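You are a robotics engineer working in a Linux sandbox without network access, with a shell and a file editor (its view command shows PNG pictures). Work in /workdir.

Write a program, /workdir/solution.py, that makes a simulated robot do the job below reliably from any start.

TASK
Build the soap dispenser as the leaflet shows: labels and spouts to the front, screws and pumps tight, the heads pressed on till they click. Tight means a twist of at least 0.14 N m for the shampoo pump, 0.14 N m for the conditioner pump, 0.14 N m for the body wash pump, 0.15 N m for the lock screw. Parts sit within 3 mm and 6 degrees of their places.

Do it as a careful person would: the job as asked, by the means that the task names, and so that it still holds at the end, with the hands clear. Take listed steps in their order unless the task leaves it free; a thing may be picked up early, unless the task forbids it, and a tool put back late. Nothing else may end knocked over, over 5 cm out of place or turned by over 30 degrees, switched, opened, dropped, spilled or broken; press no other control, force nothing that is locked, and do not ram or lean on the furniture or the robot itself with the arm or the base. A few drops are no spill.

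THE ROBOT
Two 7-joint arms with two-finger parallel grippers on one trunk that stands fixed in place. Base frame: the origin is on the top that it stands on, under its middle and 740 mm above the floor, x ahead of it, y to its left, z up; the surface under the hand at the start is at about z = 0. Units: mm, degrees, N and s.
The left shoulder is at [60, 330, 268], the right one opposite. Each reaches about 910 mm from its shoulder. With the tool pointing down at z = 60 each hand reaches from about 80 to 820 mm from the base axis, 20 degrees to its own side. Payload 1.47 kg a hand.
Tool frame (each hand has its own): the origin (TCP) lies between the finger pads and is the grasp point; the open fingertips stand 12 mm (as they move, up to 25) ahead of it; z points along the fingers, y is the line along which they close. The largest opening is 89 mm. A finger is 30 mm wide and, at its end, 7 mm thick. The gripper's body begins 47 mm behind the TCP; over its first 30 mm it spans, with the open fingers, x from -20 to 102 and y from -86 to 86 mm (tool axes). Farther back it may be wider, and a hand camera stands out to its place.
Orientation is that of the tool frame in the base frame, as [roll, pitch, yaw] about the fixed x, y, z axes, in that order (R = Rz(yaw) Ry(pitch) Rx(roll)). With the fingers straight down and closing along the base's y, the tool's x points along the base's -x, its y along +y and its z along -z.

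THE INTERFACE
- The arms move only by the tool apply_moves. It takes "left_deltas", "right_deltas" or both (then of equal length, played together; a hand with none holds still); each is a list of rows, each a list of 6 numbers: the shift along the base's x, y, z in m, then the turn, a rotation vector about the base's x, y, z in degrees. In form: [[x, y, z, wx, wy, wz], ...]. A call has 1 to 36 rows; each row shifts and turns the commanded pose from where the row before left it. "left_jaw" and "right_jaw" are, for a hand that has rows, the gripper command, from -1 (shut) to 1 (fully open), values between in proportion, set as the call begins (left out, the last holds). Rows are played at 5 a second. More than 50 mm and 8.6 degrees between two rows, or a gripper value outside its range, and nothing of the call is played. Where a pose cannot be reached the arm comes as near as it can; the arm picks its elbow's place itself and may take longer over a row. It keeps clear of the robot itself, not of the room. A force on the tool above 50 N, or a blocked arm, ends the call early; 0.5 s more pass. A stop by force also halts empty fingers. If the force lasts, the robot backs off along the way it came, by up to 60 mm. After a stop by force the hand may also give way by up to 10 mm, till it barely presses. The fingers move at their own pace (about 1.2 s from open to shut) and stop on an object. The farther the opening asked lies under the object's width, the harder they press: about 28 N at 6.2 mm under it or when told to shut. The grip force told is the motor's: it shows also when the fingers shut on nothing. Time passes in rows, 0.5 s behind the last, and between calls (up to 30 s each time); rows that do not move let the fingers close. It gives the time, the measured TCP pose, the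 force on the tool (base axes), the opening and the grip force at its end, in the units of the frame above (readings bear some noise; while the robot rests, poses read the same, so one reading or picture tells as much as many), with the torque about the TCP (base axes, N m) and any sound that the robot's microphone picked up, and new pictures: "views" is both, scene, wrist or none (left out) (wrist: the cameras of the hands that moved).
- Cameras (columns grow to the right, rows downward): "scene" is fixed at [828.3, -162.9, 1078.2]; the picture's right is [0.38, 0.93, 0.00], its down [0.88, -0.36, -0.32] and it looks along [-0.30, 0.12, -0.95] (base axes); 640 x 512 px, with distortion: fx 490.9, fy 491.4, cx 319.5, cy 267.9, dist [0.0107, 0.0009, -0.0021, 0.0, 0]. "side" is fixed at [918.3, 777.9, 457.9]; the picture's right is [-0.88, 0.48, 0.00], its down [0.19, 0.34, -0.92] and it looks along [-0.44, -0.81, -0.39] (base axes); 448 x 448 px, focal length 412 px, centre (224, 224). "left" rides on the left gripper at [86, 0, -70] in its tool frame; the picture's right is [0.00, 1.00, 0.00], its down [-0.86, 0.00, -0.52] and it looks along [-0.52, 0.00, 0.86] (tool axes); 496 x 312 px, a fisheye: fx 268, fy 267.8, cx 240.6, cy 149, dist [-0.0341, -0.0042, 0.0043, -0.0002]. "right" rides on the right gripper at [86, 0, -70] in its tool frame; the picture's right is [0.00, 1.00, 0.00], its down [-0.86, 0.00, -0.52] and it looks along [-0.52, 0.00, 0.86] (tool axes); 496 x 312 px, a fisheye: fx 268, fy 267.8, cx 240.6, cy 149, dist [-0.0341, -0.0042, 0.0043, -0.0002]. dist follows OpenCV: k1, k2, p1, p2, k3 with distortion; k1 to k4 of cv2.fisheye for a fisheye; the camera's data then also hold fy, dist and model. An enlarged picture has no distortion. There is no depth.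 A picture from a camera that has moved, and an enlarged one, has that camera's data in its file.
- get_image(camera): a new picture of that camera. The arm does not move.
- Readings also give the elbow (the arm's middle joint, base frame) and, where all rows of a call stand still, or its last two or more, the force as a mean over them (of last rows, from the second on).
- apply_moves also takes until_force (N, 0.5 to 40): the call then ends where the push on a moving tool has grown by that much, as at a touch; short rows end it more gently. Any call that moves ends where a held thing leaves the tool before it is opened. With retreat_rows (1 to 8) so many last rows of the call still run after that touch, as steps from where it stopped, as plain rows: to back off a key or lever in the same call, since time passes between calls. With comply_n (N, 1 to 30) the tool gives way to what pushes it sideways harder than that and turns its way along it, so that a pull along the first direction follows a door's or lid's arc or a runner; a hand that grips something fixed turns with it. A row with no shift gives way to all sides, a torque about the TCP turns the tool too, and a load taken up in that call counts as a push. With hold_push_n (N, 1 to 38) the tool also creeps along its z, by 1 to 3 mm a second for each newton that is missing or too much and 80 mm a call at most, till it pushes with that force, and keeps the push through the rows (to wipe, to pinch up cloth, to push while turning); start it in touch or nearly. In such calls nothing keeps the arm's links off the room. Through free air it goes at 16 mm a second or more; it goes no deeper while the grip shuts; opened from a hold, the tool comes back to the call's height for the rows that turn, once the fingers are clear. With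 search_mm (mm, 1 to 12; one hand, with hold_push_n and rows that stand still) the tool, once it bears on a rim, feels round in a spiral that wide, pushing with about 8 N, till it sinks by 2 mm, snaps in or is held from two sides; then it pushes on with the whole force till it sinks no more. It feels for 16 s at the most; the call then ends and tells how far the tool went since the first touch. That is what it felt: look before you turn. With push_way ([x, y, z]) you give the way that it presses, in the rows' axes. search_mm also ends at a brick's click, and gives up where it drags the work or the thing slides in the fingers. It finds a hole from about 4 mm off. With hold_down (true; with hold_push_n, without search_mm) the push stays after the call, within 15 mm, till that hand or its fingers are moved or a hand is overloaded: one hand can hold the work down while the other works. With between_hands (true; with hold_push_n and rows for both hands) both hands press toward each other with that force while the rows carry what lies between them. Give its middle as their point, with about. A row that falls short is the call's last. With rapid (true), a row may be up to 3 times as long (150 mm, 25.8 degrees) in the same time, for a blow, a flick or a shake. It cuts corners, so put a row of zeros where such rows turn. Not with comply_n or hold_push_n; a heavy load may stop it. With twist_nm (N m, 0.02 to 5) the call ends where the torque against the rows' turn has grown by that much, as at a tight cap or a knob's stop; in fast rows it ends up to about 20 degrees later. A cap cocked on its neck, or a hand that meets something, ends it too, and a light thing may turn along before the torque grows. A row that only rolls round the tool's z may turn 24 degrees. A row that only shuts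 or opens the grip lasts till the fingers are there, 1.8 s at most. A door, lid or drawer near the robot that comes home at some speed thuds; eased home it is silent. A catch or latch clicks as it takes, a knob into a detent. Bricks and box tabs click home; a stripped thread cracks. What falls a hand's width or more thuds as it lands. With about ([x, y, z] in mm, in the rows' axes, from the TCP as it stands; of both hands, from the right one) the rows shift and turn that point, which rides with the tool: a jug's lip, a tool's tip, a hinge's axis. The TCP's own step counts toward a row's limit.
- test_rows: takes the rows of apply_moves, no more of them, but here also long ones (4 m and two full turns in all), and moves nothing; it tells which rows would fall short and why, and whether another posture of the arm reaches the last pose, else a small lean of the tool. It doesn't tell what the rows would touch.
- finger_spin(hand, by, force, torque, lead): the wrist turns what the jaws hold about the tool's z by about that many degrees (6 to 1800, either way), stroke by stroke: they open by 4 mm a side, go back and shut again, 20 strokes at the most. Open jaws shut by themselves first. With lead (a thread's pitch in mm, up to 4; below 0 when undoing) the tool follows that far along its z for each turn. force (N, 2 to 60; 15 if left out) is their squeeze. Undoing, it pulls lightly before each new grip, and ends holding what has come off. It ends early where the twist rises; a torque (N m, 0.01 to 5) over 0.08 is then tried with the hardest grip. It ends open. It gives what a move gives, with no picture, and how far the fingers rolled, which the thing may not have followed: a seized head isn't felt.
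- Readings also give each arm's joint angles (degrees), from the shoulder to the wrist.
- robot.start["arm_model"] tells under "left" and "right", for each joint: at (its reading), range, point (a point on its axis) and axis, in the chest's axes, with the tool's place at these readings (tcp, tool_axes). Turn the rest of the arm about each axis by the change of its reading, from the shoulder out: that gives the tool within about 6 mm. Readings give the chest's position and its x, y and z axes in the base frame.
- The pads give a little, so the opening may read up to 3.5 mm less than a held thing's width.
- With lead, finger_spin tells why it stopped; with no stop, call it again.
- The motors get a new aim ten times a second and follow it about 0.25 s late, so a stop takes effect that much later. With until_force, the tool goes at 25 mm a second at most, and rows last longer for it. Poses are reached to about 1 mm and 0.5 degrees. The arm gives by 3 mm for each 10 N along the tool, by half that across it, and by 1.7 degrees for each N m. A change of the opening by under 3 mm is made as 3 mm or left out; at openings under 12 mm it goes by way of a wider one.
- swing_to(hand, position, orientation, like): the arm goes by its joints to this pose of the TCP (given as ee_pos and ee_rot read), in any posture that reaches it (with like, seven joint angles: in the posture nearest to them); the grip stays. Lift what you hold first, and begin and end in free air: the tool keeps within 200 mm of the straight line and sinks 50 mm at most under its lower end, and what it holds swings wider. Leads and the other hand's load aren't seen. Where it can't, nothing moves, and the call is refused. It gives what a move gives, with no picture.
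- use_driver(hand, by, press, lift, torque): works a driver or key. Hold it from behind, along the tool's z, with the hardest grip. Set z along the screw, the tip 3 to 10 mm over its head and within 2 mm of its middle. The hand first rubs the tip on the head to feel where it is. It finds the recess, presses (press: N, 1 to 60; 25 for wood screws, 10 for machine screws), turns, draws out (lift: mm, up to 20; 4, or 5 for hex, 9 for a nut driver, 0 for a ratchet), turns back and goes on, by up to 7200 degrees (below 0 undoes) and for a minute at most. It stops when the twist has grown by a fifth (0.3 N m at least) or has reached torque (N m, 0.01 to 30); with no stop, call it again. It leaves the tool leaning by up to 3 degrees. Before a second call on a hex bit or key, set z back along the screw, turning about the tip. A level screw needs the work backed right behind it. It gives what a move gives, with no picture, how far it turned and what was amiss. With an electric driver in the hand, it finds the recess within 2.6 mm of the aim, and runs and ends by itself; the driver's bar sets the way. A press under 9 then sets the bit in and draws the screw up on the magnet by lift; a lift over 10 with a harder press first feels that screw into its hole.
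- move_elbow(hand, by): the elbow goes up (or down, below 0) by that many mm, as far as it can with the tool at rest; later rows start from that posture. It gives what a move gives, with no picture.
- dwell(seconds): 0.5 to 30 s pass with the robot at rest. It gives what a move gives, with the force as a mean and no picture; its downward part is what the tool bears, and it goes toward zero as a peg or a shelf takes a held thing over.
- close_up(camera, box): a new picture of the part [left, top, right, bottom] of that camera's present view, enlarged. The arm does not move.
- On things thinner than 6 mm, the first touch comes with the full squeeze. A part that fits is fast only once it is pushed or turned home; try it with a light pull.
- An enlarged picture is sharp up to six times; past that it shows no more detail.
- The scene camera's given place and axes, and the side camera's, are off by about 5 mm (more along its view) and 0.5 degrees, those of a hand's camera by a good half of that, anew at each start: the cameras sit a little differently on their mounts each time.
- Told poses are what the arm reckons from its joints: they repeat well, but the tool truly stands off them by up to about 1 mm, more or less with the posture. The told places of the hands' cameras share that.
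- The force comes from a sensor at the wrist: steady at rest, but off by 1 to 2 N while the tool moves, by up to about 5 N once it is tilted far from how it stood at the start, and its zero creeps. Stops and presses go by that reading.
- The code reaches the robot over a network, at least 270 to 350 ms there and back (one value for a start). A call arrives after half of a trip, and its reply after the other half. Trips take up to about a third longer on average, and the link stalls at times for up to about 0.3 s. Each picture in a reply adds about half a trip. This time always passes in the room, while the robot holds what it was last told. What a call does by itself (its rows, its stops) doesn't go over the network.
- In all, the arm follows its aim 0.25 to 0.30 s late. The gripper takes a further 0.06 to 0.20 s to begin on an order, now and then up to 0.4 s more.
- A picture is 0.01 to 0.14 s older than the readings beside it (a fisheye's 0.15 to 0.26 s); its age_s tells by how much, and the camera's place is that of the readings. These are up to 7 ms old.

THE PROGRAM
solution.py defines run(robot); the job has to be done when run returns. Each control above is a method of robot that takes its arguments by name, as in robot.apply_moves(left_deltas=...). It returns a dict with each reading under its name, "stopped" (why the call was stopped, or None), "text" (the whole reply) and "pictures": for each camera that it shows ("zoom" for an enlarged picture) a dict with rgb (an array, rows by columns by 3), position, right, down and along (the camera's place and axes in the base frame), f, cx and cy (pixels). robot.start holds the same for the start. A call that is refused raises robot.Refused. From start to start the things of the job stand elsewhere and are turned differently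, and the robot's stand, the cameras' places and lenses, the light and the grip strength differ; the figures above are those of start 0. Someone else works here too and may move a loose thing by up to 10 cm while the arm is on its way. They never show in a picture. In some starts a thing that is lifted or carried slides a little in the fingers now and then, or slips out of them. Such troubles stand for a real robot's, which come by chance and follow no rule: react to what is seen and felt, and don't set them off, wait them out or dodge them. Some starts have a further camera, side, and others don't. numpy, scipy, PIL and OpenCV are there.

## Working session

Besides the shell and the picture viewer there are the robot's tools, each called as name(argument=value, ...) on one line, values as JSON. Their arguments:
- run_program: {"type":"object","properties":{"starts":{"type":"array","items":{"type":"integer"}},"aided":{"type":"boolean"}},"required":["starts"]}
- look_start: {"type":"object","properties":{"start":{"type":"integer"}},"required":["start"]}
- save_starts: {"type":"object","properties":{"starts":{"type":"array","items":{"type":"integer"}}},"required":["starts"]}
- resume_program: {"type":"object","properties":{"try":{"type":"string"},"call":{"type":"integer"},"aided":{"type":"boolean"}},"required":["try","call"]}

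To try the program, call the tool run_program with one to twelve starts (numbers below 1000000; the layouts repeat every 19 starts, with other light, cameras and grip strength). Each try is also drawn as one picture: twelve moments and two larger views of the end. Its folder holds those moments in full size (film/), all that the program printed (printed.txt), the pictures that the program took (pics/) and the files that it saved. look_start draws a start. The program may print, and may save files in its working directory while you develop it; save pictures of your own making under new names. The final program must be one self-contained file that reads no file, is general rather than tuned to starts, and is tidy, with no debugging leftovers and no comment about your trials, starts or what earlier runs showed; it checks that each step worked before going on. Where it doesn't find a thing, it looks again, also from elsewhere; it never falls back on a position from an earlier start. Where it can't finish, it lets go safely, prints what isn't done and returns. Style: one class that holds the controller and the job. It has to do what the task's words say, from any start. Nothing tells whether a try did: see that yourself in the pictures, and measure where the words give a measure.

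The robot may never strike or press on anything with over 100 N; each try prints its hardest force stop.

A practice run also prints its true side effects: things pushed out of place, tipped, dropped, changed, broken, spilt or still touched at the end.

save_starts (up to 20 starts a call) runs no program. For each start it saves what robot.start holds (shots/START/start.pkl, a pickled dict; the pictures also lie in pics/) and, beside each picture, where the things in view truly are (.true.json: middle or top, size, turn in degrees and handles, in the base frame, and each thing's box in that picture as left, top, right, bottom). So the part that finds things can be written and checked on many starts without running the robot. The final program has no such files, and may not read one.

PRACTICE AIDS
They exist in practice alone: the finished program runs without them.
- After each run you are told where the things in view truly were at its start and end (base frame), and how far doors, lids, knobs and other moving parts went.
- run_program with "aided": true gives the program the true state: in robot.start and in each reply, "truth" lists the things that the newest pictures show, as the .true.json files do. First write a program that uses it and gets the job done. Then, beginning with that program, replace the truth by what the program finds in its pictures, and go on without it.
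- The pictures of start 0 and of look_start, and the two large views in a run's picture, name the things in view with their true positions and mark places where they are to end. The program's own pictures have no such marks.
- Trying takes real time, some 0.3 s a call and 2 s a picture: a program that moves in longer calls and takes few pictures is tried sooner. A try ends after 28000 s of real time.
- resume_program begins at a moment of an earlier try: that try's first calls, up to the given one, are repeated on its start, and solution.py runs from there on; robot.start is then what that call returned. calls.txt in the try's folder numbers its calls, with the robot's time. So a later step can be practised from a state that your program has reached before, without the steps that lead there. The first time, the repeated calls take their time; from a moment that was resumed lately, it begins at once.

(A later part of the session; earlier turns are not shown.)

```bash
cd /workdir && sed -n 1,380p src/e_robot.py
```

```text
# ---------------------------------------------------------------- the controller and the job

ATTEMPTS = 4
CRUISE = 140.0  # the hands cross the table above the tallest loose part
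TIGHT = 0.24    # the twist that screws and pumps get, N m
DOWN = [0, 0, -1]
SURE = 0.45     # the agreement at which a fit counts

# Heights in the stand's frame: a screw's tip and a pump's foot as they meet the thread, and tight.
SCREW_SET, SCREW_TIGHT = 109.5, 103.0
PUMP_SET, PUMP_TIGHT = 27.0, 18.5
RECESS, SOCKET = 3.0, 10.0  # how deep the key goes into a screw, and a stem into its head

# Grip: the part's pose in the tool's frame. It came from origin and goes to place: a pose in the
# frame of what it is mounted on or, for a part that is only set aside, in the base frame.
Load = namedtuple("Load", "hand name grip width origin place aside")


class Failed(Exception):
    """A step did not work."""


class Builder:
    def __init__(self, robot):
        self.robot = robot
        self.state = robot.start
        self.lenses = robot.start["pictures"]
        self.mounts = {camera: np.eye(4) for camera in ("scene", *SIDES)}
        self.tools = {hand: self.reading(hand) for hand in SIDES}  # steadier than single readings
        self.tint = None
        self.places = {}   # the pose of every known thing that is not in a hand or on the stand
        self.mounted = {}  # the poses of the mounted parts in the stand's frame
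        self.load = None

    # ---- moving

    def call(self, control, **arguments):
        reply = getattr(self.robot, control)(**arguments)
        if "left_ee_pos" in reply:
            self.state = reply
        return reply

    def reading(self, hand):
        pose = shift(*self.state[f"{hand}_ee_pos"])
        pose[:3, :3] = Rotation.from_euler("xyz", self.state[f"{hand}_ee_rot"], degrees=True).as_matrix()
        return pose

    def gap(self, hand):
        return self.state[f"{hand}_finger_gap"]

    def play(self, hand, rows, opening=None, **options):
        """Plays rows (mm and degrees) in as many calls as it takes; tells whether all were played."""
        aim = self.tools[hand]
        for row in rows:
            aim = shift(*(aim[:3, 3] + row[:3])) @ turn(*row[3:]) @ shift(*-aim[:3, 3]) @ aim
        rows = (np.array(rows) / [1000, 1000, 1000, 1, 1, 1]).tolist()
        if opening is not None:
            options[f"{hand}_jaw"] = float(np.clip(opening / 44.5 - 1, -1, 1))
        for first in range(0, len(rows), 36):
            stopped = self.call("apply_moves", **{f"{hand}_deltas": rows[first:first + 36]}, **options)["stopped"]
            if stopped:
                break
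        self.tools[hand] = self.reading(hand) if stopped or differ(aim, self.reading(hand), 1.8, 0.8) else aim
        if self.load and opening is None and abs(self.gap(self.load.hand) - self.load.width) > 4 - 2 * (self.load.width < 8):
            name, self.load = self.load.name, None
            raise Failed(f"the {name} slipped out of the fingers")
        return not stopped

    def move(self, hand, *poses, step=40.0, rest=2, **options):
        """Goes through the poses in straight lines and rests."""
        rows, start = [], self.tools[hand]
        for pose in poses:
            way = pose[:3, 3] - start[:3, 3]
            twist = Rotation.from_matrix(pose[:3, :3] @ start[:3, :3].T).as_rotvec(degrees=True)
            count = max(1, math.ceil(max(np.linalg.norm(way) / step, np.linalg.norm(twist) / 8.4)))
            rows += [np.append(way, twist) / count] * count
            start = pose
        return self.play(hand, rows + [np.zeros(6)] * rest, **options)

    def reach(self, hand, *poses, **options):
        """Goes through free air to the last of the poses, and makes sure that it got there."""
        for way in (poses, poses[-1:]):
            if not self.move(hand, *way, **options):
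                raise Failed(f"the {hand} hand was stopped: {self.state['stopped']}")
            if not differ(self.tools[hand], poses[-1], 1, 0.5):
                return
        raise Failed(f"the {hand} hand does not reach {poses[-1][:3, 3].round()}")

    def rise(self, hand, height, step=12.0):
        self.move(hand, shift(z=height) @ self.tools[hand], step=step, rest=0)

    def lower(self, hand, goal, force=4.0, step=1.5, beyond=2.0):
        """Goes down to a pose and a little farther, till it touches; gives how far above it that was."""
        self.move(hand, shift(z=-beyond) @ goal, step=step, rest=1, until_force=force)
        return self.reading(hand)[2, 3] - goal[2, 3]

    def feel(self, hand, force, width):
        """Presses down, and feels round for the way in."""
        self.play(hand, np.zeros((3, 6)), hold_push_n=force, search_mm=width, push_way=DOWN)
        self.tools[hand] = self.reading(hand)

    def jaws(self, hand, opening):
        self.play(hand, np.zeros((3, 6)), opening)

    def travel(self, hand, goal, opening=None, stay_high=False):
        """Goes to a pose over everything in the way, with the other arm aside."""
        for other in SIDES:
            if other != hand and differ(self.tools[other], self.berth(other), 30, 20):
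                self.park(other)
        self.cross(hand, goal, opening, stay_high)

    def berth(self, hand):
        return shift(330, 540 * SIDES[hand], 330) @ downward(38 * SIDES[hand])

    def park(self, hand):
        if differ(self.tools[hand], self.berth(hand), 30, 20):
            self.cross(hand, self.berth(hand), stay_high=True)

    def cross(self, hand, goal, opening=None, stay_high=False):
        """Goes up, over and down to a pose, turning the way that suits the wrist."""
        self.raise_elbow(hand)
        start = self.tools[hand]
        wound = SIDES[hand] * self.state[f"{hand}_joint angles"][6]
        wound += wrap(wrist_turn(hand, start) - wound)
        spin = wrist_turn(hand, goal) - wound + wrap(bearing(hand, goal) - bearing(hand, start))
        lean = Rotation.from_matrix(start[:3, :3].T @ (turn(z=-spin) @ goal)[:3, :3]).as_rotvec(degrees=True)
        count = max(1, math.ceil(max(apart(start, goal) / 39, (abs(spin) + np.linalg.norm(lean)) / 8.2)))
        poses = []
        for share in np.linspace(0, 1, count + 1):
            pose = turn(z=share * spin) @ start @ turn(*(share * lean))
            pose[:3, 3] = start[:3, 3] + share * (goal[:3, 3] - start[:3, 3])
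            poses.append(pose)
        needs = self.safe_heights(hand, poses, opening, CRUISE if apart(start, goal) > 90 else 0)
        for pose, need in zip(poses, np.minimum(np.maximum.accumulate(needs), np.maximum.accumulate(needs[::-1])[::-1])):
            pose[2, 3] = need
        self.reach(hand, *poses, *([] if stay_high else [goal]), step=48, opening=opening)

    def raise_elbow(self, hand):
        """Keeps the elbow over the arm's line, or the shoulder would wind itself up."""
        aside = apply(turn(z=-bearing(hand, self.tools[hand])), self.state[f"{hand}_elbow"] - shoulder(hand))[1]
        if abs(aside) > 85:
            self.call("move_elbow", hand=hand, by=100)
            self.tools[hand] = self.reading(hand)

    def safe_heights(self, hand, poses, opening, lowest):
        """For each pose the TCP's height at which the hand and its load pass over the things nearby."""
        local = [surface(gripper(round(gap))) for gap in (self.gap(hand), opening) if gap is not None]
        margin = 15
        if self.load and self.load.hand == hand:
            local, margin = [*local, apply(self.load.grip, surface(model_of(self.load.name)))], 30
        near, broad = (relief(self.obstacles(), by) for by in (25, 60))
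        heights = []
        for pose in poses:
            points = apply(pose, np.vstack(local))
            heights.append(pose[2, 3] + max(0, margin - headroom(near, points).min(), lowest - points[:, 2].min(),
                                            60 - headroom(broad, wrist(hand, pose)).min()))
        return np.array(heights)

    # ---- what is where

    def pose_of(self, name):
        return self.places["stand"] @ self.mounted[name] if name in self.mounted else self.places[name]

    def world(self, without=None):
        """The known things outside the hands as models and poses."""
        return [(model_of(name), self.pose_of(name)) for name in (*self.places, *self.mounted) if name != without]

    def obstacles(self, without=None):
        """The known things, and the room behind and beside the trays, which the hands leave alone."""
        things = self.world(without)
        if all(tray in self.places for tray in TRAYS):
            (back, _), (right, left) = self.area(*TRAYS, margin=25)
            behind = tuple(Solid(28, left - right, 1, 0, 40 * k, 14 - 28 * k, (left + right) / 2) for k in range(1, 8))
            beside = tuple(Solid(500, 200, 1, 0, 120, 100, y) for y in (right - 105, left + 105))
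            things.append((behind + beside, shift(back)))
        return things

    def area(self, *names, margin):
        """The bounds in x and in y of some things."""
        points = np.vstack([apply(self.pose_of(name), surface(model_of(name))) for name in names])
        return tuple(zip(points.min(0)[:2] - margin, points.max(0)[:2] + margin))

    def nearer_hand(self, pose):
        return "left" if pose[1, 3] > 0 else "right"

    # ---- seeing

    def look(self, camera, *things, margin):
        """A view that shows the things (models and poses) and a margin round them as large as it can."""
        points = np.vstack([apply(pose, surface(grown(model, margin))) for model, pose in things])
        lens = self.lenses[camera]
        told = self.tools[camera] @ CAMERA if camera in SIDES else camera_pose(lens)
        pixels = project(lens, points, told @ self.mounts[camera])
        size = np.array(lens["rgb"].shape[1::-1])
        low, high = np.clip(pixels.min(0), 0, size), np.clip(pixels.max(0), 0, size)
        if camera in SIDES and (high - low).max() > size[1]:
            picture = self.call("get_image", camera=camera)["pictures"][camera]
        else:
            half = np.maximum((high - low) / 2, size[0] / 12)
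            middle = np.clip((low + high) / 2, half, size - half)
            box = [int(round(value)) for value in (*(middle - half), *(middle + half))]
            picture = self.call("close_up", camera=camera, box=box)["pictures"]["zoom"]
            picture = shrunk(picture, np.linalg.norm(points.mean(0) - told[:3, 3]) / picture["f"] / 0.12)
        if camera not in SIDES:
            return make_view(picture, self.mounts[camera])
        self.tools[camera] = camera_pose(picture) @ inv(CAMERA)
        hand = grown(gripper(round(self.gap(camera)))[:-2], 1.2)
        return make_view(picture, self.mounts[camera], [(hand, self.tools[camera])])

    def look_from(self, hand, yaw, ahead, height, model, pose, margin):
        """A view of a thing from the side toward yaw, with the tool so far that way and so high."""
        arm = apply(flat(*pose[:2, 3], 0, yaw), [ahead, 0, 0])[:2] - shoulder(hand)[:2]
        place = shoulder(hand)[:2] + arm * min(1, 655 / np.linalg.norm(arm))
        self.travel(hand, shift(*place, height) @ downward(yaw), stay_high=True)
        return self.look(hand, (model, pose), margin=margin)

    def overview(self):
        """The table as the scene camera sees it with both arms aside, in three enlarged views."""
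        for hand in SIDES:
            self.park(hand)
        return [self.look("scene", ((Solid(420, 400, 1, 0, 100),), shift(510, y)), margin=0) for y in (-340, 0, 340)]

    def scout(self, area):
        """An area of the table as the hand cameras see it from high above."""
        (back, front), (right, left) = area
        views = []
        for y in np.linspace(right + 90, left - 90, math.ceil((left - right) / 240)):
            pose = shift((back + front) / 2, y)
            views.append(self.look_from(self.nearer_hand(pose), 0, 90, 290, RIM, pose, 100))
        return views

    def floors(self):
        return relief([(model_of(name), self.pose_of(name)) for name in (*FIXTURES, *self.mounted) if name != "yoke"], 0)

    def find(self, views, name, area):
        """The best place for a thing in the views, and how well they bear it out."""
        part = PARTS[name]
        poses = search(views, part, area, self.tint)
        if name == "pump tray":
            poses = [pose for each in poses[:4] for pose in turned(each, 180)]
        if name in self.places:
            poses.append(self.places[name].copy())
        floors = None if name in FIXTURES else self.floors()
        fits = []
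        for pose in poses:
            if name in FIXTURES:
                pose, score = fit(views, part.model, pose, (4, 4, 9, 0, 0, 1.5), step=2.0)
            else:
                under = ground(floors, apply(pose, surface(grown(part.model[:1], -2)))).max()
                pose[2, 3] = under if under < 15 else part.floor
                pose, score = fit(views, part.model, pose, (4.5, 4.5, 0, 0, 0, 4 * bool(part.period)), step=1.5)
            if part.colour:
                score *= min(1, colour_share(views, part, pose, self.tint) / 0.3)
            fits.append((flat(*pose[:2, 3], 0, yaw_of(pose)) if name in FIXTURES else pose, score * self.vacant(name, pose)))
        self.note("find", name, fits)
        return best_of(fits)

    def vacant(self, name, pose):
        """Whether no other thing of its like is known to lie at this pose."""
        like = FIXTURES if name in FIXTURES else ("stand", "yoke", "grid", "pan")
        return name not in like or all(apart(self.places[other], pose) > (150 if name in FIXTURES else 30)
                                       for other in like if other != name and other in self.places)

    def locate(self, views, name):
        """Finds a thing in the views, first on the trays; tells whether it did."""
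        for area in ([] if name in FIXTURES else [self.area(*TRAYS, margin=0)]) + [TABLE]:
            pose, score = self.find(views, name, area)
            if score > SURE:
                self.places[name] = pose
                return True
        return False

    def seek(self, views, name):
        """Finds a thing in the views or else with the hand cameras."""
        if not self.locate(views, name) and not self.locate(self.scout(((330, 690), (-540, 540))), name):
            raise Failed(f"the {name} is not to be found")

    def survey(self):
        """Finds everything but the screws, and how the cameras sit."""
        views = self.overview()
        for name in FIXTURES:
            self.seek(views, name)
        self.calibrate("scene", FIXTURES, [views], 9)
        rough, self.tint = self.places["stand"], table_tint(views, self.places["stand"])
        for hand in SIDES:
            stand = self.places["stand"]
            close = [self.look_from(hand, bearing(hand, stand) + spin, 40, height, STAND, stand, 10)
                     for spin, height in ((-115, 175), (-40, 215), (40, 165), (115, 190))]
            self.places["stand"] = fit(close, STAND, stand, (24, 24, 0, 0, 0, 3), step=3.0)[0]
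            self.calibrate(hand, ["stand"], [[view] for view in close], 6)
        correction = self.places["stand"] @ inv(rough)
        for view in views:
            view["pose"] = correction @ view["pose"]
        self.mounts["scene"] = inv(views[0]["told"]) @ views[0]["pose"]
        for name in TRAYS:
            self.places[name] = correction @ self.places[name]
        for name in PARTS:
            if name not in FIXTURES:
                self.seek(views, name)

    def calibrate(self, camera, names, groups, span):
        """Finds how a camera sits from things on the table; each group of views is from one place."""
        for spans, step in (((span, span, span, 0, 0, 1), 2.0), ((1, 1, 1, 0, 0, 0.5), 1.0)):
            sightings = []
            for name in names:
                model, seen = model_of(name), []
                for views in groups:
                    pose = fit(views, model, self.places[name], spans, step=step)[0]
                    view = max(views, key=lambda each: len(visible_edges(each, model, pose, 8.0)[0]))
                    seen.append((view, refine(views, model, pose, pose, (2, 2, 2, 1, 1, 1))))
                sightings.append((model, seen))
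            self.mounts[camera], poses = calibrate(sightings)
            self.places.update(zip(names, poses))
            for view in sum(groups, []):
                view["pose"] = view["told"] @ self.mounts[camera]
        scores = [agreement(views, STAND, self.places["stand"]) for views in groups]
        self.note("calibrated", camera, self.mounts[camera], self.places["stand"], scores)
        if min(scores) < SURE:
            raise Failed(f"the {camera} camera does not show the stand where it was")

    def note(self, *arguments):
        pass

    def find_screws(self):
        """Finds the screws that are not yet mounted, standing or lying."""
        for name in SCREWS:
            self.places.pop(name, None)
        missing = [name for name in SCREWS if name not in self.mounted]
        for views, area in ((self.overview, self.area("pump tray", margin=60)), (self.overview, TABLE),
                            (lambda: self.scout(self.area("pump tray", margin=0)), self.area("pump tray", margin=60))):
            for spot in dark_spots(views(), area, self.world(), self.tint)[:5]:
                if all(apart(shift(*spot), self.places[name] @ shift(z=12)) > 14 for name in SCREWS if name in self.places):
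                    pose, score = self.inspect(spot)
                    if score > SURE:
                        self.places[missing.pop(0)] = pose
                    if not missing:
                        return
        raise Failed("a screw is not to be found")

    def inspect(self, spot):
        """The pose of a screw near a spot as seen from two sides, and how well it is borne out."""
        spot = shift(*spot[:2])
        hand = self.nearer_hand(shift(y=100) @ spot)
        views = [self.look_from(hand, bearing(hand, spot) + spin, 10, 75, (rod(60, 0, 30),), spot, 4) for spin in (-60, 60)]
        if apart(spot, self.places["pump tray"]) < 170:
            self.measure(views, "pump tray", (4, 4, 0, 0, 0, 0.3))
        under = ground(self.floors(), spot[None, :3, 3])[0]
        floor, others = under if under < 11 else TRAY_FLOOR, self.world()
        starts = [flat(*spot[:2, 3], floor, yaw) @ LYING for yaw in range(0, 360, 30)]
        fits = [fit(views, SCREW, start, (7, 7, 0, 0, 0, 15 * (lean_of(start) > 45)), others, 1.2)
                for start in (shift(z=floor) @ spot, *starts)]
        self.note("inspect", [(pose, score, blackness(views, pose, others)) for pose, score in fits])
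        return best_of((pose, score * blackness(views, pose, others)) for pose, score in fits)

    def face_front(self, name):
        """Turns a flask's known pose so that its front is the side with the label."""
        hand = self.nearer_hand(self.places[name])
        *faces, last = sorted(turned(self.places[name], 90), key=lambda pose: pose[0, 1])
        for pose in faces:
            view = self.look_from(hand, yaw_of(pose) - 90, 45, 185, FLASK, pose, 10)
            pose, score = fit([view], FLASK, pose, (8, 8, 0, 0, 0, 4), self.world(name))
            if score < SURE:
                raise Failed(f"the {name} is not where it was")
            if shows_label(view, pose):
                break
        else:
            pose = last
        self.places[name] = pose

    def measure(self, views, name, spans):
        """Corrects a thing's known pose if the views show it near there; tells whether they do."""
        others = self.world(name)
        if self.load:
            others.append((model_of(self.load.name), self.tools[self.load.hand] @ self.load.grip))
        pose, score = fit(views, model_of(name), self.pose_of(name), spans, others, max(1.0, max(spans[:3]) / 7))
        if score > SURE and name in self.mounted:
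            self.mounted[name] = inv(self.places["stand"]) @ pose
        elif score > SURE:
```

```bash
cd /workdir && sed -n 380,721p src/e_robot.py
```

```text
        elif score > SURE:
            self.places[name] = pose
        return score > SURE

    def expect(self, views, name, spans):
        if not self.measure(views, name, spans):
            raise Failed(f"the {name} is not where it should be")

    def check_load(self, view, widely):
        """Measures how the held part sits in the fingers, where it may have slid."""
        hand, name, grip, width = self.load[:4]
        model, pose, others = model_of(name), self.tools[hand] @ grip, self.world()
        pads = self.tools[hand] @ shift(z=fingertip(width) - 5)
        snug = (1.0, 0.5, 0.15, 0.4, 0.6, 0.5)
        pose, score = fit([view], model, pose, snug, others, pivot=pads)
        steps = [(0, 0, z, 0, tilt, 0) for z in (0, 12, 24) for tilt in (0, -12, 12)] if widely else [np.zeros(6)]
        slid, better = best_of(fit([view], model, stepped(pose, pads, step), (7, 0.4, 6, 0.3, 6, 0.3), others, 1.2, pads)
                               for step in steps)
        if better > max(score + 0.08, SURE) and differ(pose, slid, 1.5, 2.5):
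            self.note("slid", name, inv(pose) @ slid, score, better)
            pose, score = slid, better
        if score > SURE:
            self.load = self.load._replace(grip=inv(self.tools[hand]) @ pose)

    # ---- planning

    def reliefs(self, without=None):
        return [relief(self.obstacles(without), margin) for margin in (0.4, 5, 55)]

    def strains(self, name, options, poses, reliefs):
        """For each hand and hold, the least strain with the part at one of the poses, and that pose."""
        rise = min(HANDLING[kind_of(name)].depth, 109 if kind_of(name) == "pump" else 21) + 35
        table = np.array([[strain(hand, pose @ hold.pose, opening_for(hold.width), rise, reliefs) for pose in poses]
                          for hand, hold in options])
        return table.min(1), [poses[index] for index in table.argmin(1)]

    def spare_places(self, name):
        """Poses on free floor of the trays at which a part may be set aside; each with its equals."""
        near, period, places = relief(self.world(name), 22), HANDLING[kind_of(name)].period, []
        for tray in TRAYS:
            for x in range(-105, 106, 35):
                for y in range(-90, 91, 30):
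                    spot = self.places[tray] @ shift(x, y, TRAY_FLOOR)
                    postures = [turned(pose, period) for pose in turned(spot, 30)[:period // 30]]
                    if name in SCREWS:
                        postures += [[pose @ LYING] for pose in turned(spot, 30)]
                    places += [poses for poses in postures
                               if ground(near, apply(poses[0], surface(model_of(name)))).max() <= TRAY_FLOOR + 1]
        return places

    def plan(self, name, *stops):
        """How to carry a part to each stop (a list of equal poses), setting it aside to grip anew if need be.

        Gives the hand, the hold, the part's pose for it, and the first stop's pose or the place aside.
        """
        kind, reliefs = kind_of(name), self.reliefs(name)
        options = [(hand, hold) for hand in SIDES for hold in holds(kind)]
        takes, starts = self.strains(name, options, turned(self.places[name], HANDLING[kind].period), reliefs)
        ends = [self.strains(name, options, poses, reliefs) for poses in stops]
        extras = np.array([hold.cost for _, hold in options])
        costs, goals = extras + sum(end[0] for end in ends), ends[0][1]
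        aside = np.zeros(len(options), bool)
        if (takes + costs).min() == np.inf and kind not in ("key", "pump"):
            spare = [self.strains(name, options, poses, reliefs) for poses in self.spare_places(name)]
            table = np.array([strains for strains, _ in spare]).reshape(-1, len(options))
            for _ in range(2):
                via = table + (table + costs).min(1, keepdims=True) + extras + 20
                for index in np.flatnonzero(via.min(0, initial=np.inf) < costs):
                    place = via[:, index].argmin()
                    costs[index], goals[index], aside[index] = via[place, index], spare[place][1][index], True
        best = np.argmin(takes + costs)
        self.note("plan", name, options[best], takes[best], costs[best], starts[best], goals[best], aside[best])
        if takes[best] + costs[best] == np.inf:
            raise Failed(f"there is no way to grip the {name}")
        return *options[best], starts[best], goals[best], aside[best]

    # ---- taking and placing

    def take(self, name, target, *stops):
        """Picks a part up so that it can go to the stops, which are poses in the target's frame."""
        frame = self.pose_of(target)
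        hand, hold, self.places[name], goal, aside = self.plan(name, *([frame @ pose for pose in stop] for stop in stops))
        model, opening = model_of(name), opening_for(hold.width)
        round_ = HANDLING[kind_of(name)].period == 30 and lean_of(self.places[name]) < 45
        tool = self.places[name] @ hold.pose
        over = apply(self.places[name], surface(model))[:, 2].max() + 25 - apply(tool, surface(gripper(opening)))[:, 2].min()
        self.travel(hand, shift(z=over) @ tool, opening)
        view = self.look(hand, (model, self.places[name]), margin=11)
        self.expect([view], name, (8, 8, 0, 0, 0, 0 if round_ else 5))
        tool = self.places[name] @ hold.pose
        self.reach(hand, shift(z=over - 3) @ tool, shift(z=over - 18) @ tool, step=15, rest=0)
        if self.lower(hand, shift(z=3) @ tool, 6, step=5, beyond=0) > 1.5 or self.lower(hand, tool, 3, 1, beyond=0) > 2.5:
            raise Failed(f"the fingers met something over the {name}")
        self.jaws(hand, 0)
        if abs(self.gap(hand) - hold.width) > 4 - 2 * (hold.width < 8):
            raise Failed(f"the fingers did not close on the {name}")
        origin = self.places.pop(name)
        self.load = Load(hand, name, inv(self.tools[hand]) @ origin, hold.width, origin, goal if aside else inv(frame) @ goal, aside)
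        self.rise(hand, 20, step=5)
        if HANDLING[kind_of(name)].depth > 30:
            self.rise(hand, HANDLING[kind_of(name)].depth - 10)

    def tool_for(self, pose):
        """The tool's pose that brings the held part to this pose."""
        return pose @ inv(self.load.grip)

    def held(self):
        return model_of(self.load.name), self.tools[self.load.hand] @ self.load.grip

    def let_go(self):
        hand, width, self.load = self.load.hand, self.load.width, None
        self.jaws(hand, opening_for(width))
        self.rise(hand, 45)

    def set_down(self, place):
        """Stands or lays the held part on a free place."""
        hand, name = self.load[:2]
        self.travel(hand, self.tool_for(shift(z=40) @ place))
        self.check_load(self.look(hand, self.held(), margin=15), widely=True)
        self.reach(hand, self.tool_for(shift(z=8) @ place), step=10, rest=0)
        if self.lower(hand, self.tool_for(place), 2.5, step=1.0, beyond=4) > 3:
            raise Failed(f"the {name} met something as it was set down")
        self.places[name] = place
        self.let_go()

    def align(self, target, seat, depth):
        """Brings the held part close over a seat, a pose in the target's frame; gives the tool's goal."""
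        hand, base = self.load.hand, "stand" if target in self.mounted else target
        self.travel(hand, self.tool_for(shift(z=depth + 35) @ self.pose_of(target) @ seat))
        around = (model_of(base), self.places[base]) if base == "stand" else ((rod(120, 0, 44),), self.pose_of(target) @ seat)
        view = self.look(hand, self.held(), around, margin=12)
        self.check_load(view, widely=True)
        self.expect([view], base, (6, 6, 1, 0, 0, 2 if base == "stand" else 0.3))
        goal = self.tool_for(self.pose_of(target) @ seat)
        self.reach(hand, shift(z=depth + 30) @ goal, shift(z=depth + 14) @ goal, step=10, rest=0)
        if self.lower(hand, shift(z=depth + 4 if depth < 100 else 26) @ goal, step=5, beyond=0) > 1.5:
            raise Failed(f"the {self.load.name} met something over its place")
        view = self.look(hand, self.held(), (model_of(self.load.name), self.pose_of(target) @ seat), margin=14)
        self.check_load(view, widely=False)
        self.measure([view], target, (1.5, 1.5, 0, 0, 0, 0.5 if target == "stand" else 0))
        goal = self.tool_for(self.pose_of(target) @ seat)
        self.move(hand, shift(z=self.tools[hand][2, 3] - goal[2, 3]) @ goal)
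        return goal

    def sink(self, goal):
        """Lowers the held part till the tool is at its goal, feeling for the way where it catches."""
        hand = self.load.hand
        for searches in range(4):
            if searches:
                self.feel(hand, 7, 2.5)
            short = self.reading(hand)[2, 3] - goal[2, 3]
            if short > 1.2:
                short = self.lower(hand, shift(z=goal[2, 3] - self.tools[hand][2, 3]) @ self.tools[hand])
            self.note("short", self.load.name, round(short, 1))
            if short < 1.8:
                return
        raise Failed(f"the {self.load.name} does not go into its place")

    def fetch(self, name, target, seat):
        """Gets a part into a hand in a grip that takes it to its seat."""
        for _ in range(4):
            if not self.load:
                self.take(name, target, turned(seat, HANDLING[kind_of(name)].period))
            if not self.load.aside:
                return
            self.set_down(self.load.place)
        raise Failed(f"the {name} does not come into the right grip")

    def release(self, target):
        """Leaves the held part in its seat, and makes sure that it sits there."""
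        hand, name = self.load[:2]
        seat = self.mounted.get(target, np.eye(4)) @ self.load.place
        self.mounted[name] = seat
        self.let_go()
        view = self.look(hand, (model_of(name), self.pose_of(name)), margin=8)
        spans = (3, 3, 3, 0, 0, 0 if HANDLING[kind_of(name)].period == 30 else 4)
        seen = self.measure([view], name, spans)
        self.note("seated", name, seen, inv(seat) @ self.mounted[name])
        if not seen or differ(seat, self.mounted[name], 3, 4):
            self.places[name] = self.places["stand"] @ self.mounted.pop(name)
            raise Failed(f"the {name} does not sit in its place")
        self.mounted[name] = seat

    # ---- the steps

    def mount(self, name, seat, target="stand"):
        """Puts a part into its seat, a pose in the target's frame."""
        if not self.load and kind_of(name) == "flask":
            self.face_front(name)
        if not self.load and name in SCREWS and name not in self.places:
            self.find_screws()
        self.fetch(name, target, seat)
        self.sink(self.align(target, self.load.place, HANDLING[kind_of(name)].depth))
        self.release(target)

    def spin(self, name, lead, tight, torque):
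        """Turns a screw or a pump down with the fingers till its foot is at this height and it resists."""
        hold = min(holds(kind_of(name)), key=lambda each: each.pose[2, 2])
        pose, reliefs, opening = self.pose_of(name), self.reliefs(name), opening_for(hold.width)
        hand = min(SIDES, key=lambda side: strain(side, flat(*pose[:3, 3], bearing(side, pose)) @ hold.pose, opening, 30, reliefs))
        for _ in range(7):
            self.mounted[name] = flat(*self.mounted[name][:3, 3], bearing(hand, pose) - yaw_of(self.places["stand"]))
            self.travel(hand, shift(z=45) @ self.pose_of(name) @ hold.pose, opening)
            self.expect([self.look(hand, (STAND, self.places["stand"]), margin=10)], "stand", (6, 6, 1, 0, 0, 3))
            self.expect([self.look(hand, (model_of(name)[1:], self.pose_of(name)), margin=12)], name, (0.5, 0.5, 6, 0, 0, 0))
            tool = self.pose_of(name) @ hold.pose
            self.reach(hand, shift(z=40) @ tool, shift(z=30) @ tool, rest=0)
            if self.lower(hand, tool, step=4, beyond=0) > 2:
                raise Failed(f"the fingers met something over the {name}")
            stopped = self.call("finger_spin", hand=hand, by=1800, lead=lead, force=15, torque=torque)["stopped"]
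            self.tools[hand] = self.reading(hand)
            self.mounted[name][2, 3] = max(tight, self.mounted[name][2, 3] + self.tools[hand][2, 3] - tool[2, 3])
            self.jaws(hand, opening)
            self.rise(hand, 45)
            if stopped and self.mounted[name][2, 3] < tight + 2:
                self.mounted[name][2, 3] = tight
                return
        raise Failed(f"the {name} does not turn home")

    def key_seats(self, screw):
        return turned(flat(*self.mounted[screw][:3, 3], 0) @ shift(z=23.5 - RECESS), 30)

    def tighten(self, screw):
        """Tightens a screw with the key."""
        if not self.load:
            self.take("key", "stand", *(self.key_seats(each) for each in SCREWS))
        hand = self.load.hand
        for _ in range(5):
            reliefs, stand = self.reliefs(), self.places["stand"]
            seat = min(self.key_seats(screw), key=lambda pose: sum(min(50, strain(
                hand, self.tool_for(stand @ pose @ turn(z=-by)), 18, 35 * (by == 0), reliefs)) for by in (0, 45, 90)))
            goal = self.align(screw, inv(self.mounted[screw]) @ seat, RECESS)
            short = self.lower(hand, goal, 3, step=1.0)
            self.note("key touch", round(short, 1))
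            axis, start = self.places["stand"] @ shift(*self.mounted[screw][:3, 3]), self.tools[hand]
            self.move(hand, *(axis @ turn(z=-by) @ inv(axis) @ start for by in range(3, 91, 3)), rest=0,
                      hold_push_n=6, push_way=DOWN, twist_nm=TIGHT)
            stopped, short = self.state["stopped"], self.reading(hand)[2, 3] - goal[2, 3]
            self.note("key turned", round(short, 1), stopped)
            self.tools[hand] = self.reading(hand)
            self.rise(hand, 15, step=3)
            if stopped:
                return
        raise Failed(f"the {screw} does not get tight")

    def return_key(self):
        if self.load:
            self.sink(self.align("pump tray", inv(self.places["pump tray"]) @ self.load.origin, HANDLING["key"].depth))
            self.places["key"] = self.load.origin
            self.let_go()

    def press_head(self, colour):
        """Presses a head on its pump with the spout to the front."""
        name, pump = f"{colour} head", f"{colour} pump"
        self.mounted[pump] = shift(*self.mounted[pump][:3, 3])
        self.fetch(name, pump, flat(0, 0, STEM_TOP - SOCKET, -90))
        goal = self.align(pump, self.load.place, SOCKET)
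        hand = self.load.hand
        self.note("head touch", round(self.lower(hand, goal), 1))
        self.feel(hand, 30, 2.5)
        self.note("head pressed", round(self.reading(hand)[2, 3] - goal[2, 3], 1), self.state.get("heard"))
        self.release(pump)

    def steps(self):
        """The steps in the leaflet's order: what each one does, the part that it needs, and how."""
        pockets = {colour: shift((k - 1) * POCKET_PITCH, POCKET_Y, PLATE) for k, colour in enumerate(COLOURS)}
        yield "finding the parts", None, self.survey
        yield "the drip pan", "pan", partial(self.mount, "pan", shift(0, PAN_Y, PLATE))
        yield "the drip grid", "grid", partial(self.mount, "grid", shift(0, PAN_Y, PLATE + PAN_FLOOR))
        for colour, pocket in pockets.items():
            yield f"the {colour} flask", f"{colour} flask", partial(self.mount, f"{colour} flask", pocket)
        yield "the yoke", "yoke", partial(self.mount, "yoke", shift(0, POCKET_Y, POST_TOP))
        for screw, side in zip(SCREWS, (-1, 1)):
            yield f"the {screw}", screw, partial(self.mount, screw, shift(side * POST_X, 0, SCREW_SET - POST_TOP), "yoke")
        for screw in SCREWS:
            yield f"turning in the {screw}", screw, partial(self.spin, screw, 1.0, SCREW_TIGHT, TIGHT)
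        for screw in SCREWS:
            yield f"tightening the {screw}", "key", partial(self.tighten, screw)
        yield "putting the key back", "key", self.return_key
        for colour in COLOURS:
            pump = f"{colour} pump"
            yield f"the {pump}", pump, partial(self.mount, pump, shift(z=PUMP_SET - PLATE), f"{colour} flask")
            yield f"tightening the {pump}", pump, partial(self.spin, pump, 3.0, PUMP_TIGHT, TIGHT)
        for colour in COLOURS:
            yield f"the {colour} head", f"{colour} head", partial(self.press_head, colour)

    def withdraw(self):
        """Takes the hands up from whatever they were at."""
        for hand in SIDES:
            self.tools[hand] = self.reading(hand)
            if not (self.load and self.load.hand == hand) and self.state[f"{hand}_gripper_force"] > 5:
                self.jaws(hand, opening_for(self.gap(hand)))
            if self.tools[hand][2, 3] < 260:
                self.rise(hand, 25, step=5)

    def recover(self, needed):
        """Looks over the table anew after a step went wrong."""
        self.withdraw()
        if needed:
            views = self.overview()
            for name in PARTS:
                if name in self.places and name != needed:
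                    self.locate(views, name)
            if needed in SCREWS:
                self.places.pop(needed, None)
            elif needed not in self.mounted and not self.load:
                self.seek(views, needed)

    def attempt(self, what, needed, step):
        """Does a step, trying again where it goes wrong; tells whether it is done."""
        for attempt in range(ATTEMPTS):
            try:
                if attempt:
                    self.recover(needed)
                step()
                return True
            except (Failed, self.robot.Refused) as failure:
                print(f"{what}: {failure}")
                self.note("FAILED", what, failure)
        return False

    def finish(self):
        """Puts back what a hand still holds, and takes the hands clear."""
        try:
            self.withdraw()
            if self.load:
                self.set_down(self.load.origin)
            for hand in SIDES:
                self.park(hand)
        except (Failed, self.robot.Refused) as failure:
            print(f"clearing the hands: {failure}")

    def build(self):
        steps = list(self.steps())
        while steps and self.attempt(*steps[0]):
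            steps.pop(0)
        self.finish()
        print("Not done: " + ", ".join(step[0] for step in steps) if steps else "The dispenser is built.")


def run(robot):
    Builder(robot).build()
```

```bash
cd /workdir && cat dev/harness.py dev/s3.py dev/scenes.py dev/truth.py dev/vis.py dev/fitlib.py; cat lg.sh lq.sh; ls runs
```

```text
# ================= development harness (not part of the final program)
import pickle, time, traceback, base64, zlib, os
np.set_printoptions(suppress=True, precision=2, linewidth=170)
def xyzw(p): return np.array([*p[:3,3],yaw_of(p),lean_of(p)])
def six(p): return np.array([*p[:3,3],*Rotation.from_matrix(p[:3,:3]).as_rotvec(degrees=True)])
def draw(view,items,gain=1.3,others=()):
    im=(255*(view['rgb'][...,::-1]/255.)**(1/gain)).astype(np.uint8).copy()
    for model,pose in items:
        pts,px,n=visible_edges(view,model,pose,spacing(model),others)
        if not len(pts): continue
        o,t=nearest_edges(view,px,n,max(.45/grain(view,apply(pose,pts.mean(0))),1))
        for p,k in zip(px,t): cv2.circle(im,tuple(int(v) for v in p*16),14,(0,255,0) if k>.5 else(0,0,255),-1,cv2.LINE_AA,4)
    return im
def slim(v): return {k:x for k,x in v.items() if k not in('image','fields')}
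T0=time.time(); LOG=[]; FITS=[]; COUNT=[0]; LOUD=[False]
def log(*a):
    line=f'[{COUNT[0]} {time.time()-T0:.0f}] '+' '.join(str(x) for x in a); LOG.append(line)
    if LOUD[0]: print(line)
    open('log.txt','a').write(line+'\n')
_fit=fit
def fit(views,model,pose,spans,others=(),step=1.0):
    t=time.time(); r=_fit(views,model,pose,spans,others,step)
    if len(views)!=3 or views[0]['rgb'].shape[1]!=640:
        k=len(FITS); FITS.append(dict(views=[slim(v) for v in views],model=[tuple(s) for s in model],start=pose,spans=spans,others=[([tuple(s) for s in m],p) for m,p in others],step=step,pose=r[0],score=r[1],call=COUNT[0]))
        for v in FITS[-1]['views']: v['screens']=[([tuple(s) for s in m],p) for m,p in v['screens']]
        name=[n for n,m in globals().items() if n.isupper() and m is model]
        log(f'  fit{k}',name[0] if name else '?',xyzw(r[0]),'d',six(inv(pose)@r[0]),f'score {r[1]:.2f} {time.time()-t:.1f}s')
        im=draw(views[-1],[(model,r[0])],others=others); cv2.putText(im,f'{k} c{COUNT[0]} {r[1]:.2f}',(3,14),0,.5,(0,255,255),1); cv2.imwrite(f'fit{k:03}.jpg',im)
    return r
class Dev(Builder):
    truth={}
    def call(self,control,**a):
        COUNT[0]+=1
        r=Builder.call(self,control,**a)
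        for t in r.get('truth') or []:
            old=self.truth.get(t['name']); self.truth[t['name']]=t
            if t['name']!='lock screw' and old and np.abs(np.array(old['centre'])-t['centre']).max()>0.5 and 'tray' not in t['name'] and 'towel' not in t['name'] and 'leaflet' not in t['name']: log('      TRUE',t['name'],t['centre'],t['yaw'],'tilt',t['tilt'])
        sc=[(t['centre'],t['tilt']) for t in r.get('truth') or [] if t['name']=='lock screw']
        new=[x for x in sc if x not in self.truth.setdefault('screws',[])]
        if new: self.truth['screws']+=new; log('      TRUE screw',new)
        if control not in('get_image','close_up'):
            h='left' if any('left' in str(k) for k in list(a)+[a.get('hand')]) else 'right'
            opts={k:v for k,v in a.items() if 'deltas' not in k}
            extra={k:v for k,v in r.items() if k not in self.robot.start and k!='truth' and 'mean force' not in k and 'joints allow' not in k and not k.startswith('stopped in') and not (control=='move_elbow' and 'out of reach' in k)}
            if control=='test_rows': log('   ',r['text'][:600].replace('\n',' / '))
            else: log('   ',h[0],control if control!='apply_moves' else len(a[h+'_deltas']),opts or '',f"t{r['t']:.0f}",xyzw(self.reading(h))[:3],f'y{tool_yaw(self.reading(h)):.0f} l{180-lean_of(self.reading(h)):.1f}','F',np.array(r[h+'_wrist_force']),'T',np.array(r[h+'_torque']),'gap',r[h+'_finger_gap'],r[h+'_gripper_force'],'J',[round(j) for j in r[h+'_joint angles']],(r['stopped'] or '')[:18],extra or '')
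            if control not in('apply_moves','test_rows','move_elbow') or (r['stopped'] and 'as much as was asked' not in r['stopped']): log('      TEXT',' / '.join(l for l in r['text'].split('\n') if not l.startswith(('left_','right_','chest','t:','left joints','right joints')))[:500])
        return r
    def note(self,what,*a):
        if what=='calibrated':
            views,model,pose,mount=a; log('mount',six(mount),'stand',xyzw(pose),[round(agreement([v],model,pose),2) for v in views])
        else: log(what,*a)
    def checkpoint(self,tag):
        d={k:v for k,v in self.__dict__.items() if k not in('robot','state')}
        pickle.dump(d,open(f'ck_{COUNT[0]}.pkl','wb')); log('CHECKPOINT',tag)
    @classmethod
    def resume(cls,robot,path):
        b=cls.__new__(cls); b.__dict__.update(pickle.load(open(path,'rb'))); b.robot=robot; b.state=robot.start; b.truth={}
        COUNT[0]=int(path.split('_')[-1][:-4]); return b
    def snap(self,tag,centre,half=130):
        v=self.look_at('scene',(Solid(2*half,2*half,1,0,half),),shift(*centre[:2]),0); cv2.imwrite(f'snap_{COUNT[0]}_{tag}.jpg',v['rgb'][...,::-1]); return v
def guarded(f):
    def run(robot):
        try: f(robot)
        except Exception: log(traceback.format_exc()); print(traceback.format_exc()[-900:])
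        finally: pickle.dump(FITS,open('fits.pkl','wb'))
    return run
exec(open('/workdir/dev/scenes.py').read()); exec(open('/workdir/src/e_robot.py').read())
NM={'stand':'dispenser stand','yoke':'bottle yoke','grid':'drip grid','pan':'drip pan'}
for c,n in zip(COLOURS,('shampoo','conditioner','body wash')): NM.update({c+' flask':n+' flask',c+' pump':n+' pump',c+' head':n+' pump head'})
def true_places(s):
    T=truth(s); A,B=tray_truth(s); P={'pump tray':A,'flask tray':B@shift(0,15),'key':A@shift(90,-108,4)}
    for k,n in NM.items():
        t=T[n]; p=flat(*t['centre'][:2],t['foot_top_z'][0],t['yaw'])
        if 'head' in k: p=p@turn(z=-90)@shift(-17.5)
        P[k]=p
    return P
if __name__=='__main__':
  D=scene_sets(sys.argv[1] if len(sys.argv)>1 else '01[12]_*')
  for k,(s,P) in list(D.items())[int(sys.argv[2])::int(sys.argv[3])]:
    b=Builder.__new__(Builder); b.places={}; b.mounted={}; b.load=None; b.tint=None; TP=true_places(s); t=time.time()
    last={}
    def note(w,name,*f): last[name]=f[0]
    b.note=note
    V=[make_view(p,np.eye(4)) for p in P]; b.mounts={}; [b.locate(V,n) for n in FIXTURES]; b.calibrate('scene',FIXTURES,[V],9); R=b.places['stand']; b.tint=table_tint(V,R)
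    y=heading(TP['pump tray'][:2,3]-TP['flask tray'][:2,3])-heading(b.places['pump tray'][:2,3]-b.places['flask tray'][:2,3])
    C=shift(*TP['stand'][:3,3])@turn(z=y)@shift(*-R[:3,3]); out=[f"yaw{wrap(yaw_of(C@R)-yaw_of(TP['stand'])):.1f}"]
    for v in V: v['pose']=C@v['pose']
    for n in FIXTURES: b.places[n]=C@b.places[n]; last[n]=[(C@p,x) for p,x in last[n]]
    for n in PARTS:
        ok=n in FIXTURES or b.locate(V,n); ref=TP[n]
        f=last[n]; best=best_of(f); e=apart(best[0],ref); wrong=max([x[1] for x in f if apart(x[0],ref)>12 or ('pump tray' in n and abs(wrap(yaw_of(x[0])-yaw_of(ref)))>10)]+[0])
        out.append(f"{''.join(w[0] for w in n.split()) if ' ' in n else n[:2]}{best[1]*100:.0f}/{wrong*100:.0f}"+(f'!{e:.0f}' if e>(9 if n in FIXTURES else 3.5) or not ok else '')+(f'Y' if n!='stand' and PARTS[n].period and abs(wrap(yaw_of(best[0])-yaw_of(ref),PARTS[n].period))>4 else ''))
    sp=dark_spots(V,b.area('pump tray',margin=60),b.world(),b.tint); S=np.array([x['centre'][:2] for x in truth(s)['lock screw']])
    print(k,' '.join(out),'spots',[int(np.linalg.norm(S-p[:2],axis=1).min()) for p in sp[:6]],f'{time.time()-t:.0f}s',flush=True)
exec(open('/workdir/dev/fitlib.py').read()); exec(open('/workdir/dev/truth.py').read())
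import os
def pic(f):
    d=json.load(open(f)); d['rgb']=cv2.imread(f[:-5]+'.png')[...,::-1].copy(); return d
def scene_sets(pat='01[1-9]_*'):
    out={}
    for s in (2,3,6,10,11,14,15,17):
        out[f'005_{s}']=(s,pickle.load(open(f'/workdir/runs/005_start{s}/pics.pkl','rb'))[0][1:4])
    for d in sorted(glob.glob('/workdir/runs/'+pat)):
        P=[pic(f) for f in sorted(glob.glob(d+'/pics/*zoom.json'))[:3]]
        if len(P)==3 and P[2]['rgb'].shape[1]==640: s=int(d.split('start')[1]); out[os.path.basename(d).replace('start','')]=(s%19,P)
    return out
def tray_truth(s):
    T=truth(s); r=[]
    for k,off in(('pump',105),('flask',95)):
        P=np.array([T[c+' '+k]['centre'][:2] for c in('shampoo','conditioner','body wash')]); o=P.mean(0)
        d=P[P[:,1].argmax()]-P[P[:,1].argmin()]; r.append(flat(*o,0,heading(d))@shift(0,-off))
    return r
def trued(s,P):
    """views with the scene camera corrected on the true stand"""
    V=[make_view(p,np.eye(4)) for p in P]; t=truth(s)['dispenser stand']; S=flat(*t['centre'][:2],0,t['yaw'])
    R,sc=fit(V,STAND,S,(22,22,0,0,0,3),step=2.5); R=refine(V,STAND,R,R,(2,2,5,0,0,1))
    for v in V: v['pose']=S@inv(R)@v['told']
    return V
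import json,glob,numpy as np
def truth(s):
    T={}
    for f in sorted(glob.glob(f'/workdir/shots/{s}/pics/*.true.json')):
        for t in json.load(open(f))['things']:
            n=t['name']
            if n=='lock screw':
                if t['centre'] not in [x['centre'] for x in T.setdefault(n,[])]: T[n].append(t)
            else: T[n]=t
    return T
import sys,pickle,glob,time; sys.path.insert(0,'/workdir')
from mont import mont
for f in sorted(glob.glob('/workdir/src/[a-d]_*.py')): exec(compile(open(f).read(),f,'exec'))
np.set_printoptions(suppress=True,precision=2,linewidth=160)
def draw(view,items,gain=1.3,scale=1,others=()):
    im=(255*(np.clip(view['rgb'][...,::-1],0,255)/255.)**(1/gain)).astype(np.uint8).copy()
    if scale!=1: im=cv2.resize(im,None,fx=scale,fy=scale,interpolation=cv2.INTER_CUBIC)
    for model,pose in items:
        pts,px,n=visible_edges(view,model,pose,spacing(model),others)
        if not len(pts): continue
        o,t=nearest_edges(view,px,n,max(.45/grain(view,apply(pose,pts.mean(0))),1))
        for p,k in zip(px,t): cv2.circle(im,tuple(int(v) for v in((p+.5)*scale-.5)*16),14,(0,255,0) if k>.5 else(0,0,255),-1,cv2.LINE_AA,4)
    return im
def xyzw(p): return np.array([*p[:3,3],yaw_of(p),lean_of(p)])
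def dims(groups,build,par,free,windows=(1,.7,.5,.4,.4,.3,.3),slack=(3,3,0,0,0,2)):
    """groups: list of [views,pose]; fits named dims + poses"""
    par=dict(par); slack=np.array(slack,float)
    for w in windows:
        A=[];b=[];W=[]; m=build(**par); st=spacing(m); n=len(free)+6*len(groups)
        for gi,(views,pose) in enumerate(groups):
            for v in views:
                eye=apply(inv(pose),v['pose'][:3,3]); P,T,s=contour(m,eye,st); s[s]=in_sight(v,apply(pose,P[s]))
                pts,px,nn=visible_edges(v,m,pose,st)
                if len(pts)<5: continue
                win=max(w/grain(v,apply(pose,pts.mean(0))),1.5); o,t=nearest_edges(v,px,nn,win)
                R=np.zeros((len(pts),n)); R[:,len(free)+6*gi:len(free)+6*gi+6]=np.einsum('ni,nij->nj',nn,motion(v,pts,pose,pose))*slack
                for k,f in enumerate(free):
                    for e in(1e-4,-1e-4):
                        P2=contour(build(**{**par,f:par[f]+e}),eye,st)[0]
                        if len(P2)==len(P) and np.abs(P2-P).max()<.01: R[:,k]=((project(v,apply(pose,P2[s]))-px)*nn).sum(1)/e; break
                A.append(R);b.append(o);W.append(t/(1+(o/(.4*win))**2))
        A=np.vstack(A);b=np.concatenate(b);W=np.concatenate(W)
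        x=np.linalg.solve(A.T@(A*W[:,None])+np.eye(n)*3,A.T@(W*b))
        for k,f in enumerate(free): par[f]+=x[k]
        for gi,g in enumerate(groups): g[1]=g[1]@nudge(x[len(free)+6*gi:len(free)+6*gi+6]*slack)
    print({k:round(float(v),2) for k,v in par.items()},'rms px',round(float(np.sqrt((W*b*b).sum()/W.sum())),2))
    return par

def review(v,at=None):
    """a stored view made ready again"""
    pose=v['pose']; sc=[(tuple(Solid(*s) for s in m),p) for m,p in v['screens']]
    pic={k:x for k,x in v.items() if k not in('image','fields')}
    if at is not None and pic.get('model') is None: pic=shrunk(pic,grain(v,at)/.12)
    w=make_view(pic,np.eye(4),sc); w['pose']=pose; return w
exec(open('/workdir/dev/vis.py').read())
def six(p): return np.array([*p[:3,3],*Rotation.from_matrix(p[:3,:3]).as_rotvec(degrees=True)])
def M(m): return tuple(Solid(*s) for s in m)
def load(run):
    F=pickle.load(open((glob.glob(f"/workdir/runs/{run}/fits.pkl")+glob.glob(f"/workdir/runs/{run}*/fits.pkl"))[0],'rb'))
    for f in F:
        f['model']=M(f['model']); f['others']=[(M(m),p) for m,p in f['others']]
        f['views']=[review(v) for v in f['views']]
    return F
#!/bin/bash
# ./lg.sh RUN START [from call] [to call] [width]
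awk -v a=${3:-0} -v b=${4:-99999} '{n=$1; gsub(/\[/,"",n); if ($1 ~ /^\[/) c=n+0; if (c>=a && c<=b) print}' runs/$1_start$2/log.txt | sed -E "s/ +/ /g; s/\[ /[/g; s/ \]/]/g; s/'(left|right)_jaw': (-?[0-9]\.[0-9]{1,2})[0-9]*/jaw \2/; s/'hand': '[a-z]*',? ?//; s/^\[([0-9]+) [0-9]+\]/\1/" | cut -c1-${5:-260}
#!/bin/bash
# short log
./lg.sh $1 $2 ${3:-0} ${4:-99999} 400 | grep -v "CHECKPOINT" | sed -E "s/ T \[[^]]*\]//; s/ J \[[^]]*\]//; s/'until_force'/uf/; s/ [0-9.]+s$//; s/stopped in row/STOP/" | cut -c1-${5:-170}
002_start9
003_start1
004_start1
005_start10
005_start11
005_start14
005_start15
005_start17
005_start2
005_start3
005_start6
006_start2
007_start0
008_start0
009_start0
010_start0
011_start0
011_start1
011_start4
011_start5
012_start0
012_start1
012_start10
012_start21
012_start25
012_start26
012_start27
012_start28
012_start3
012_start4
012_start5
```

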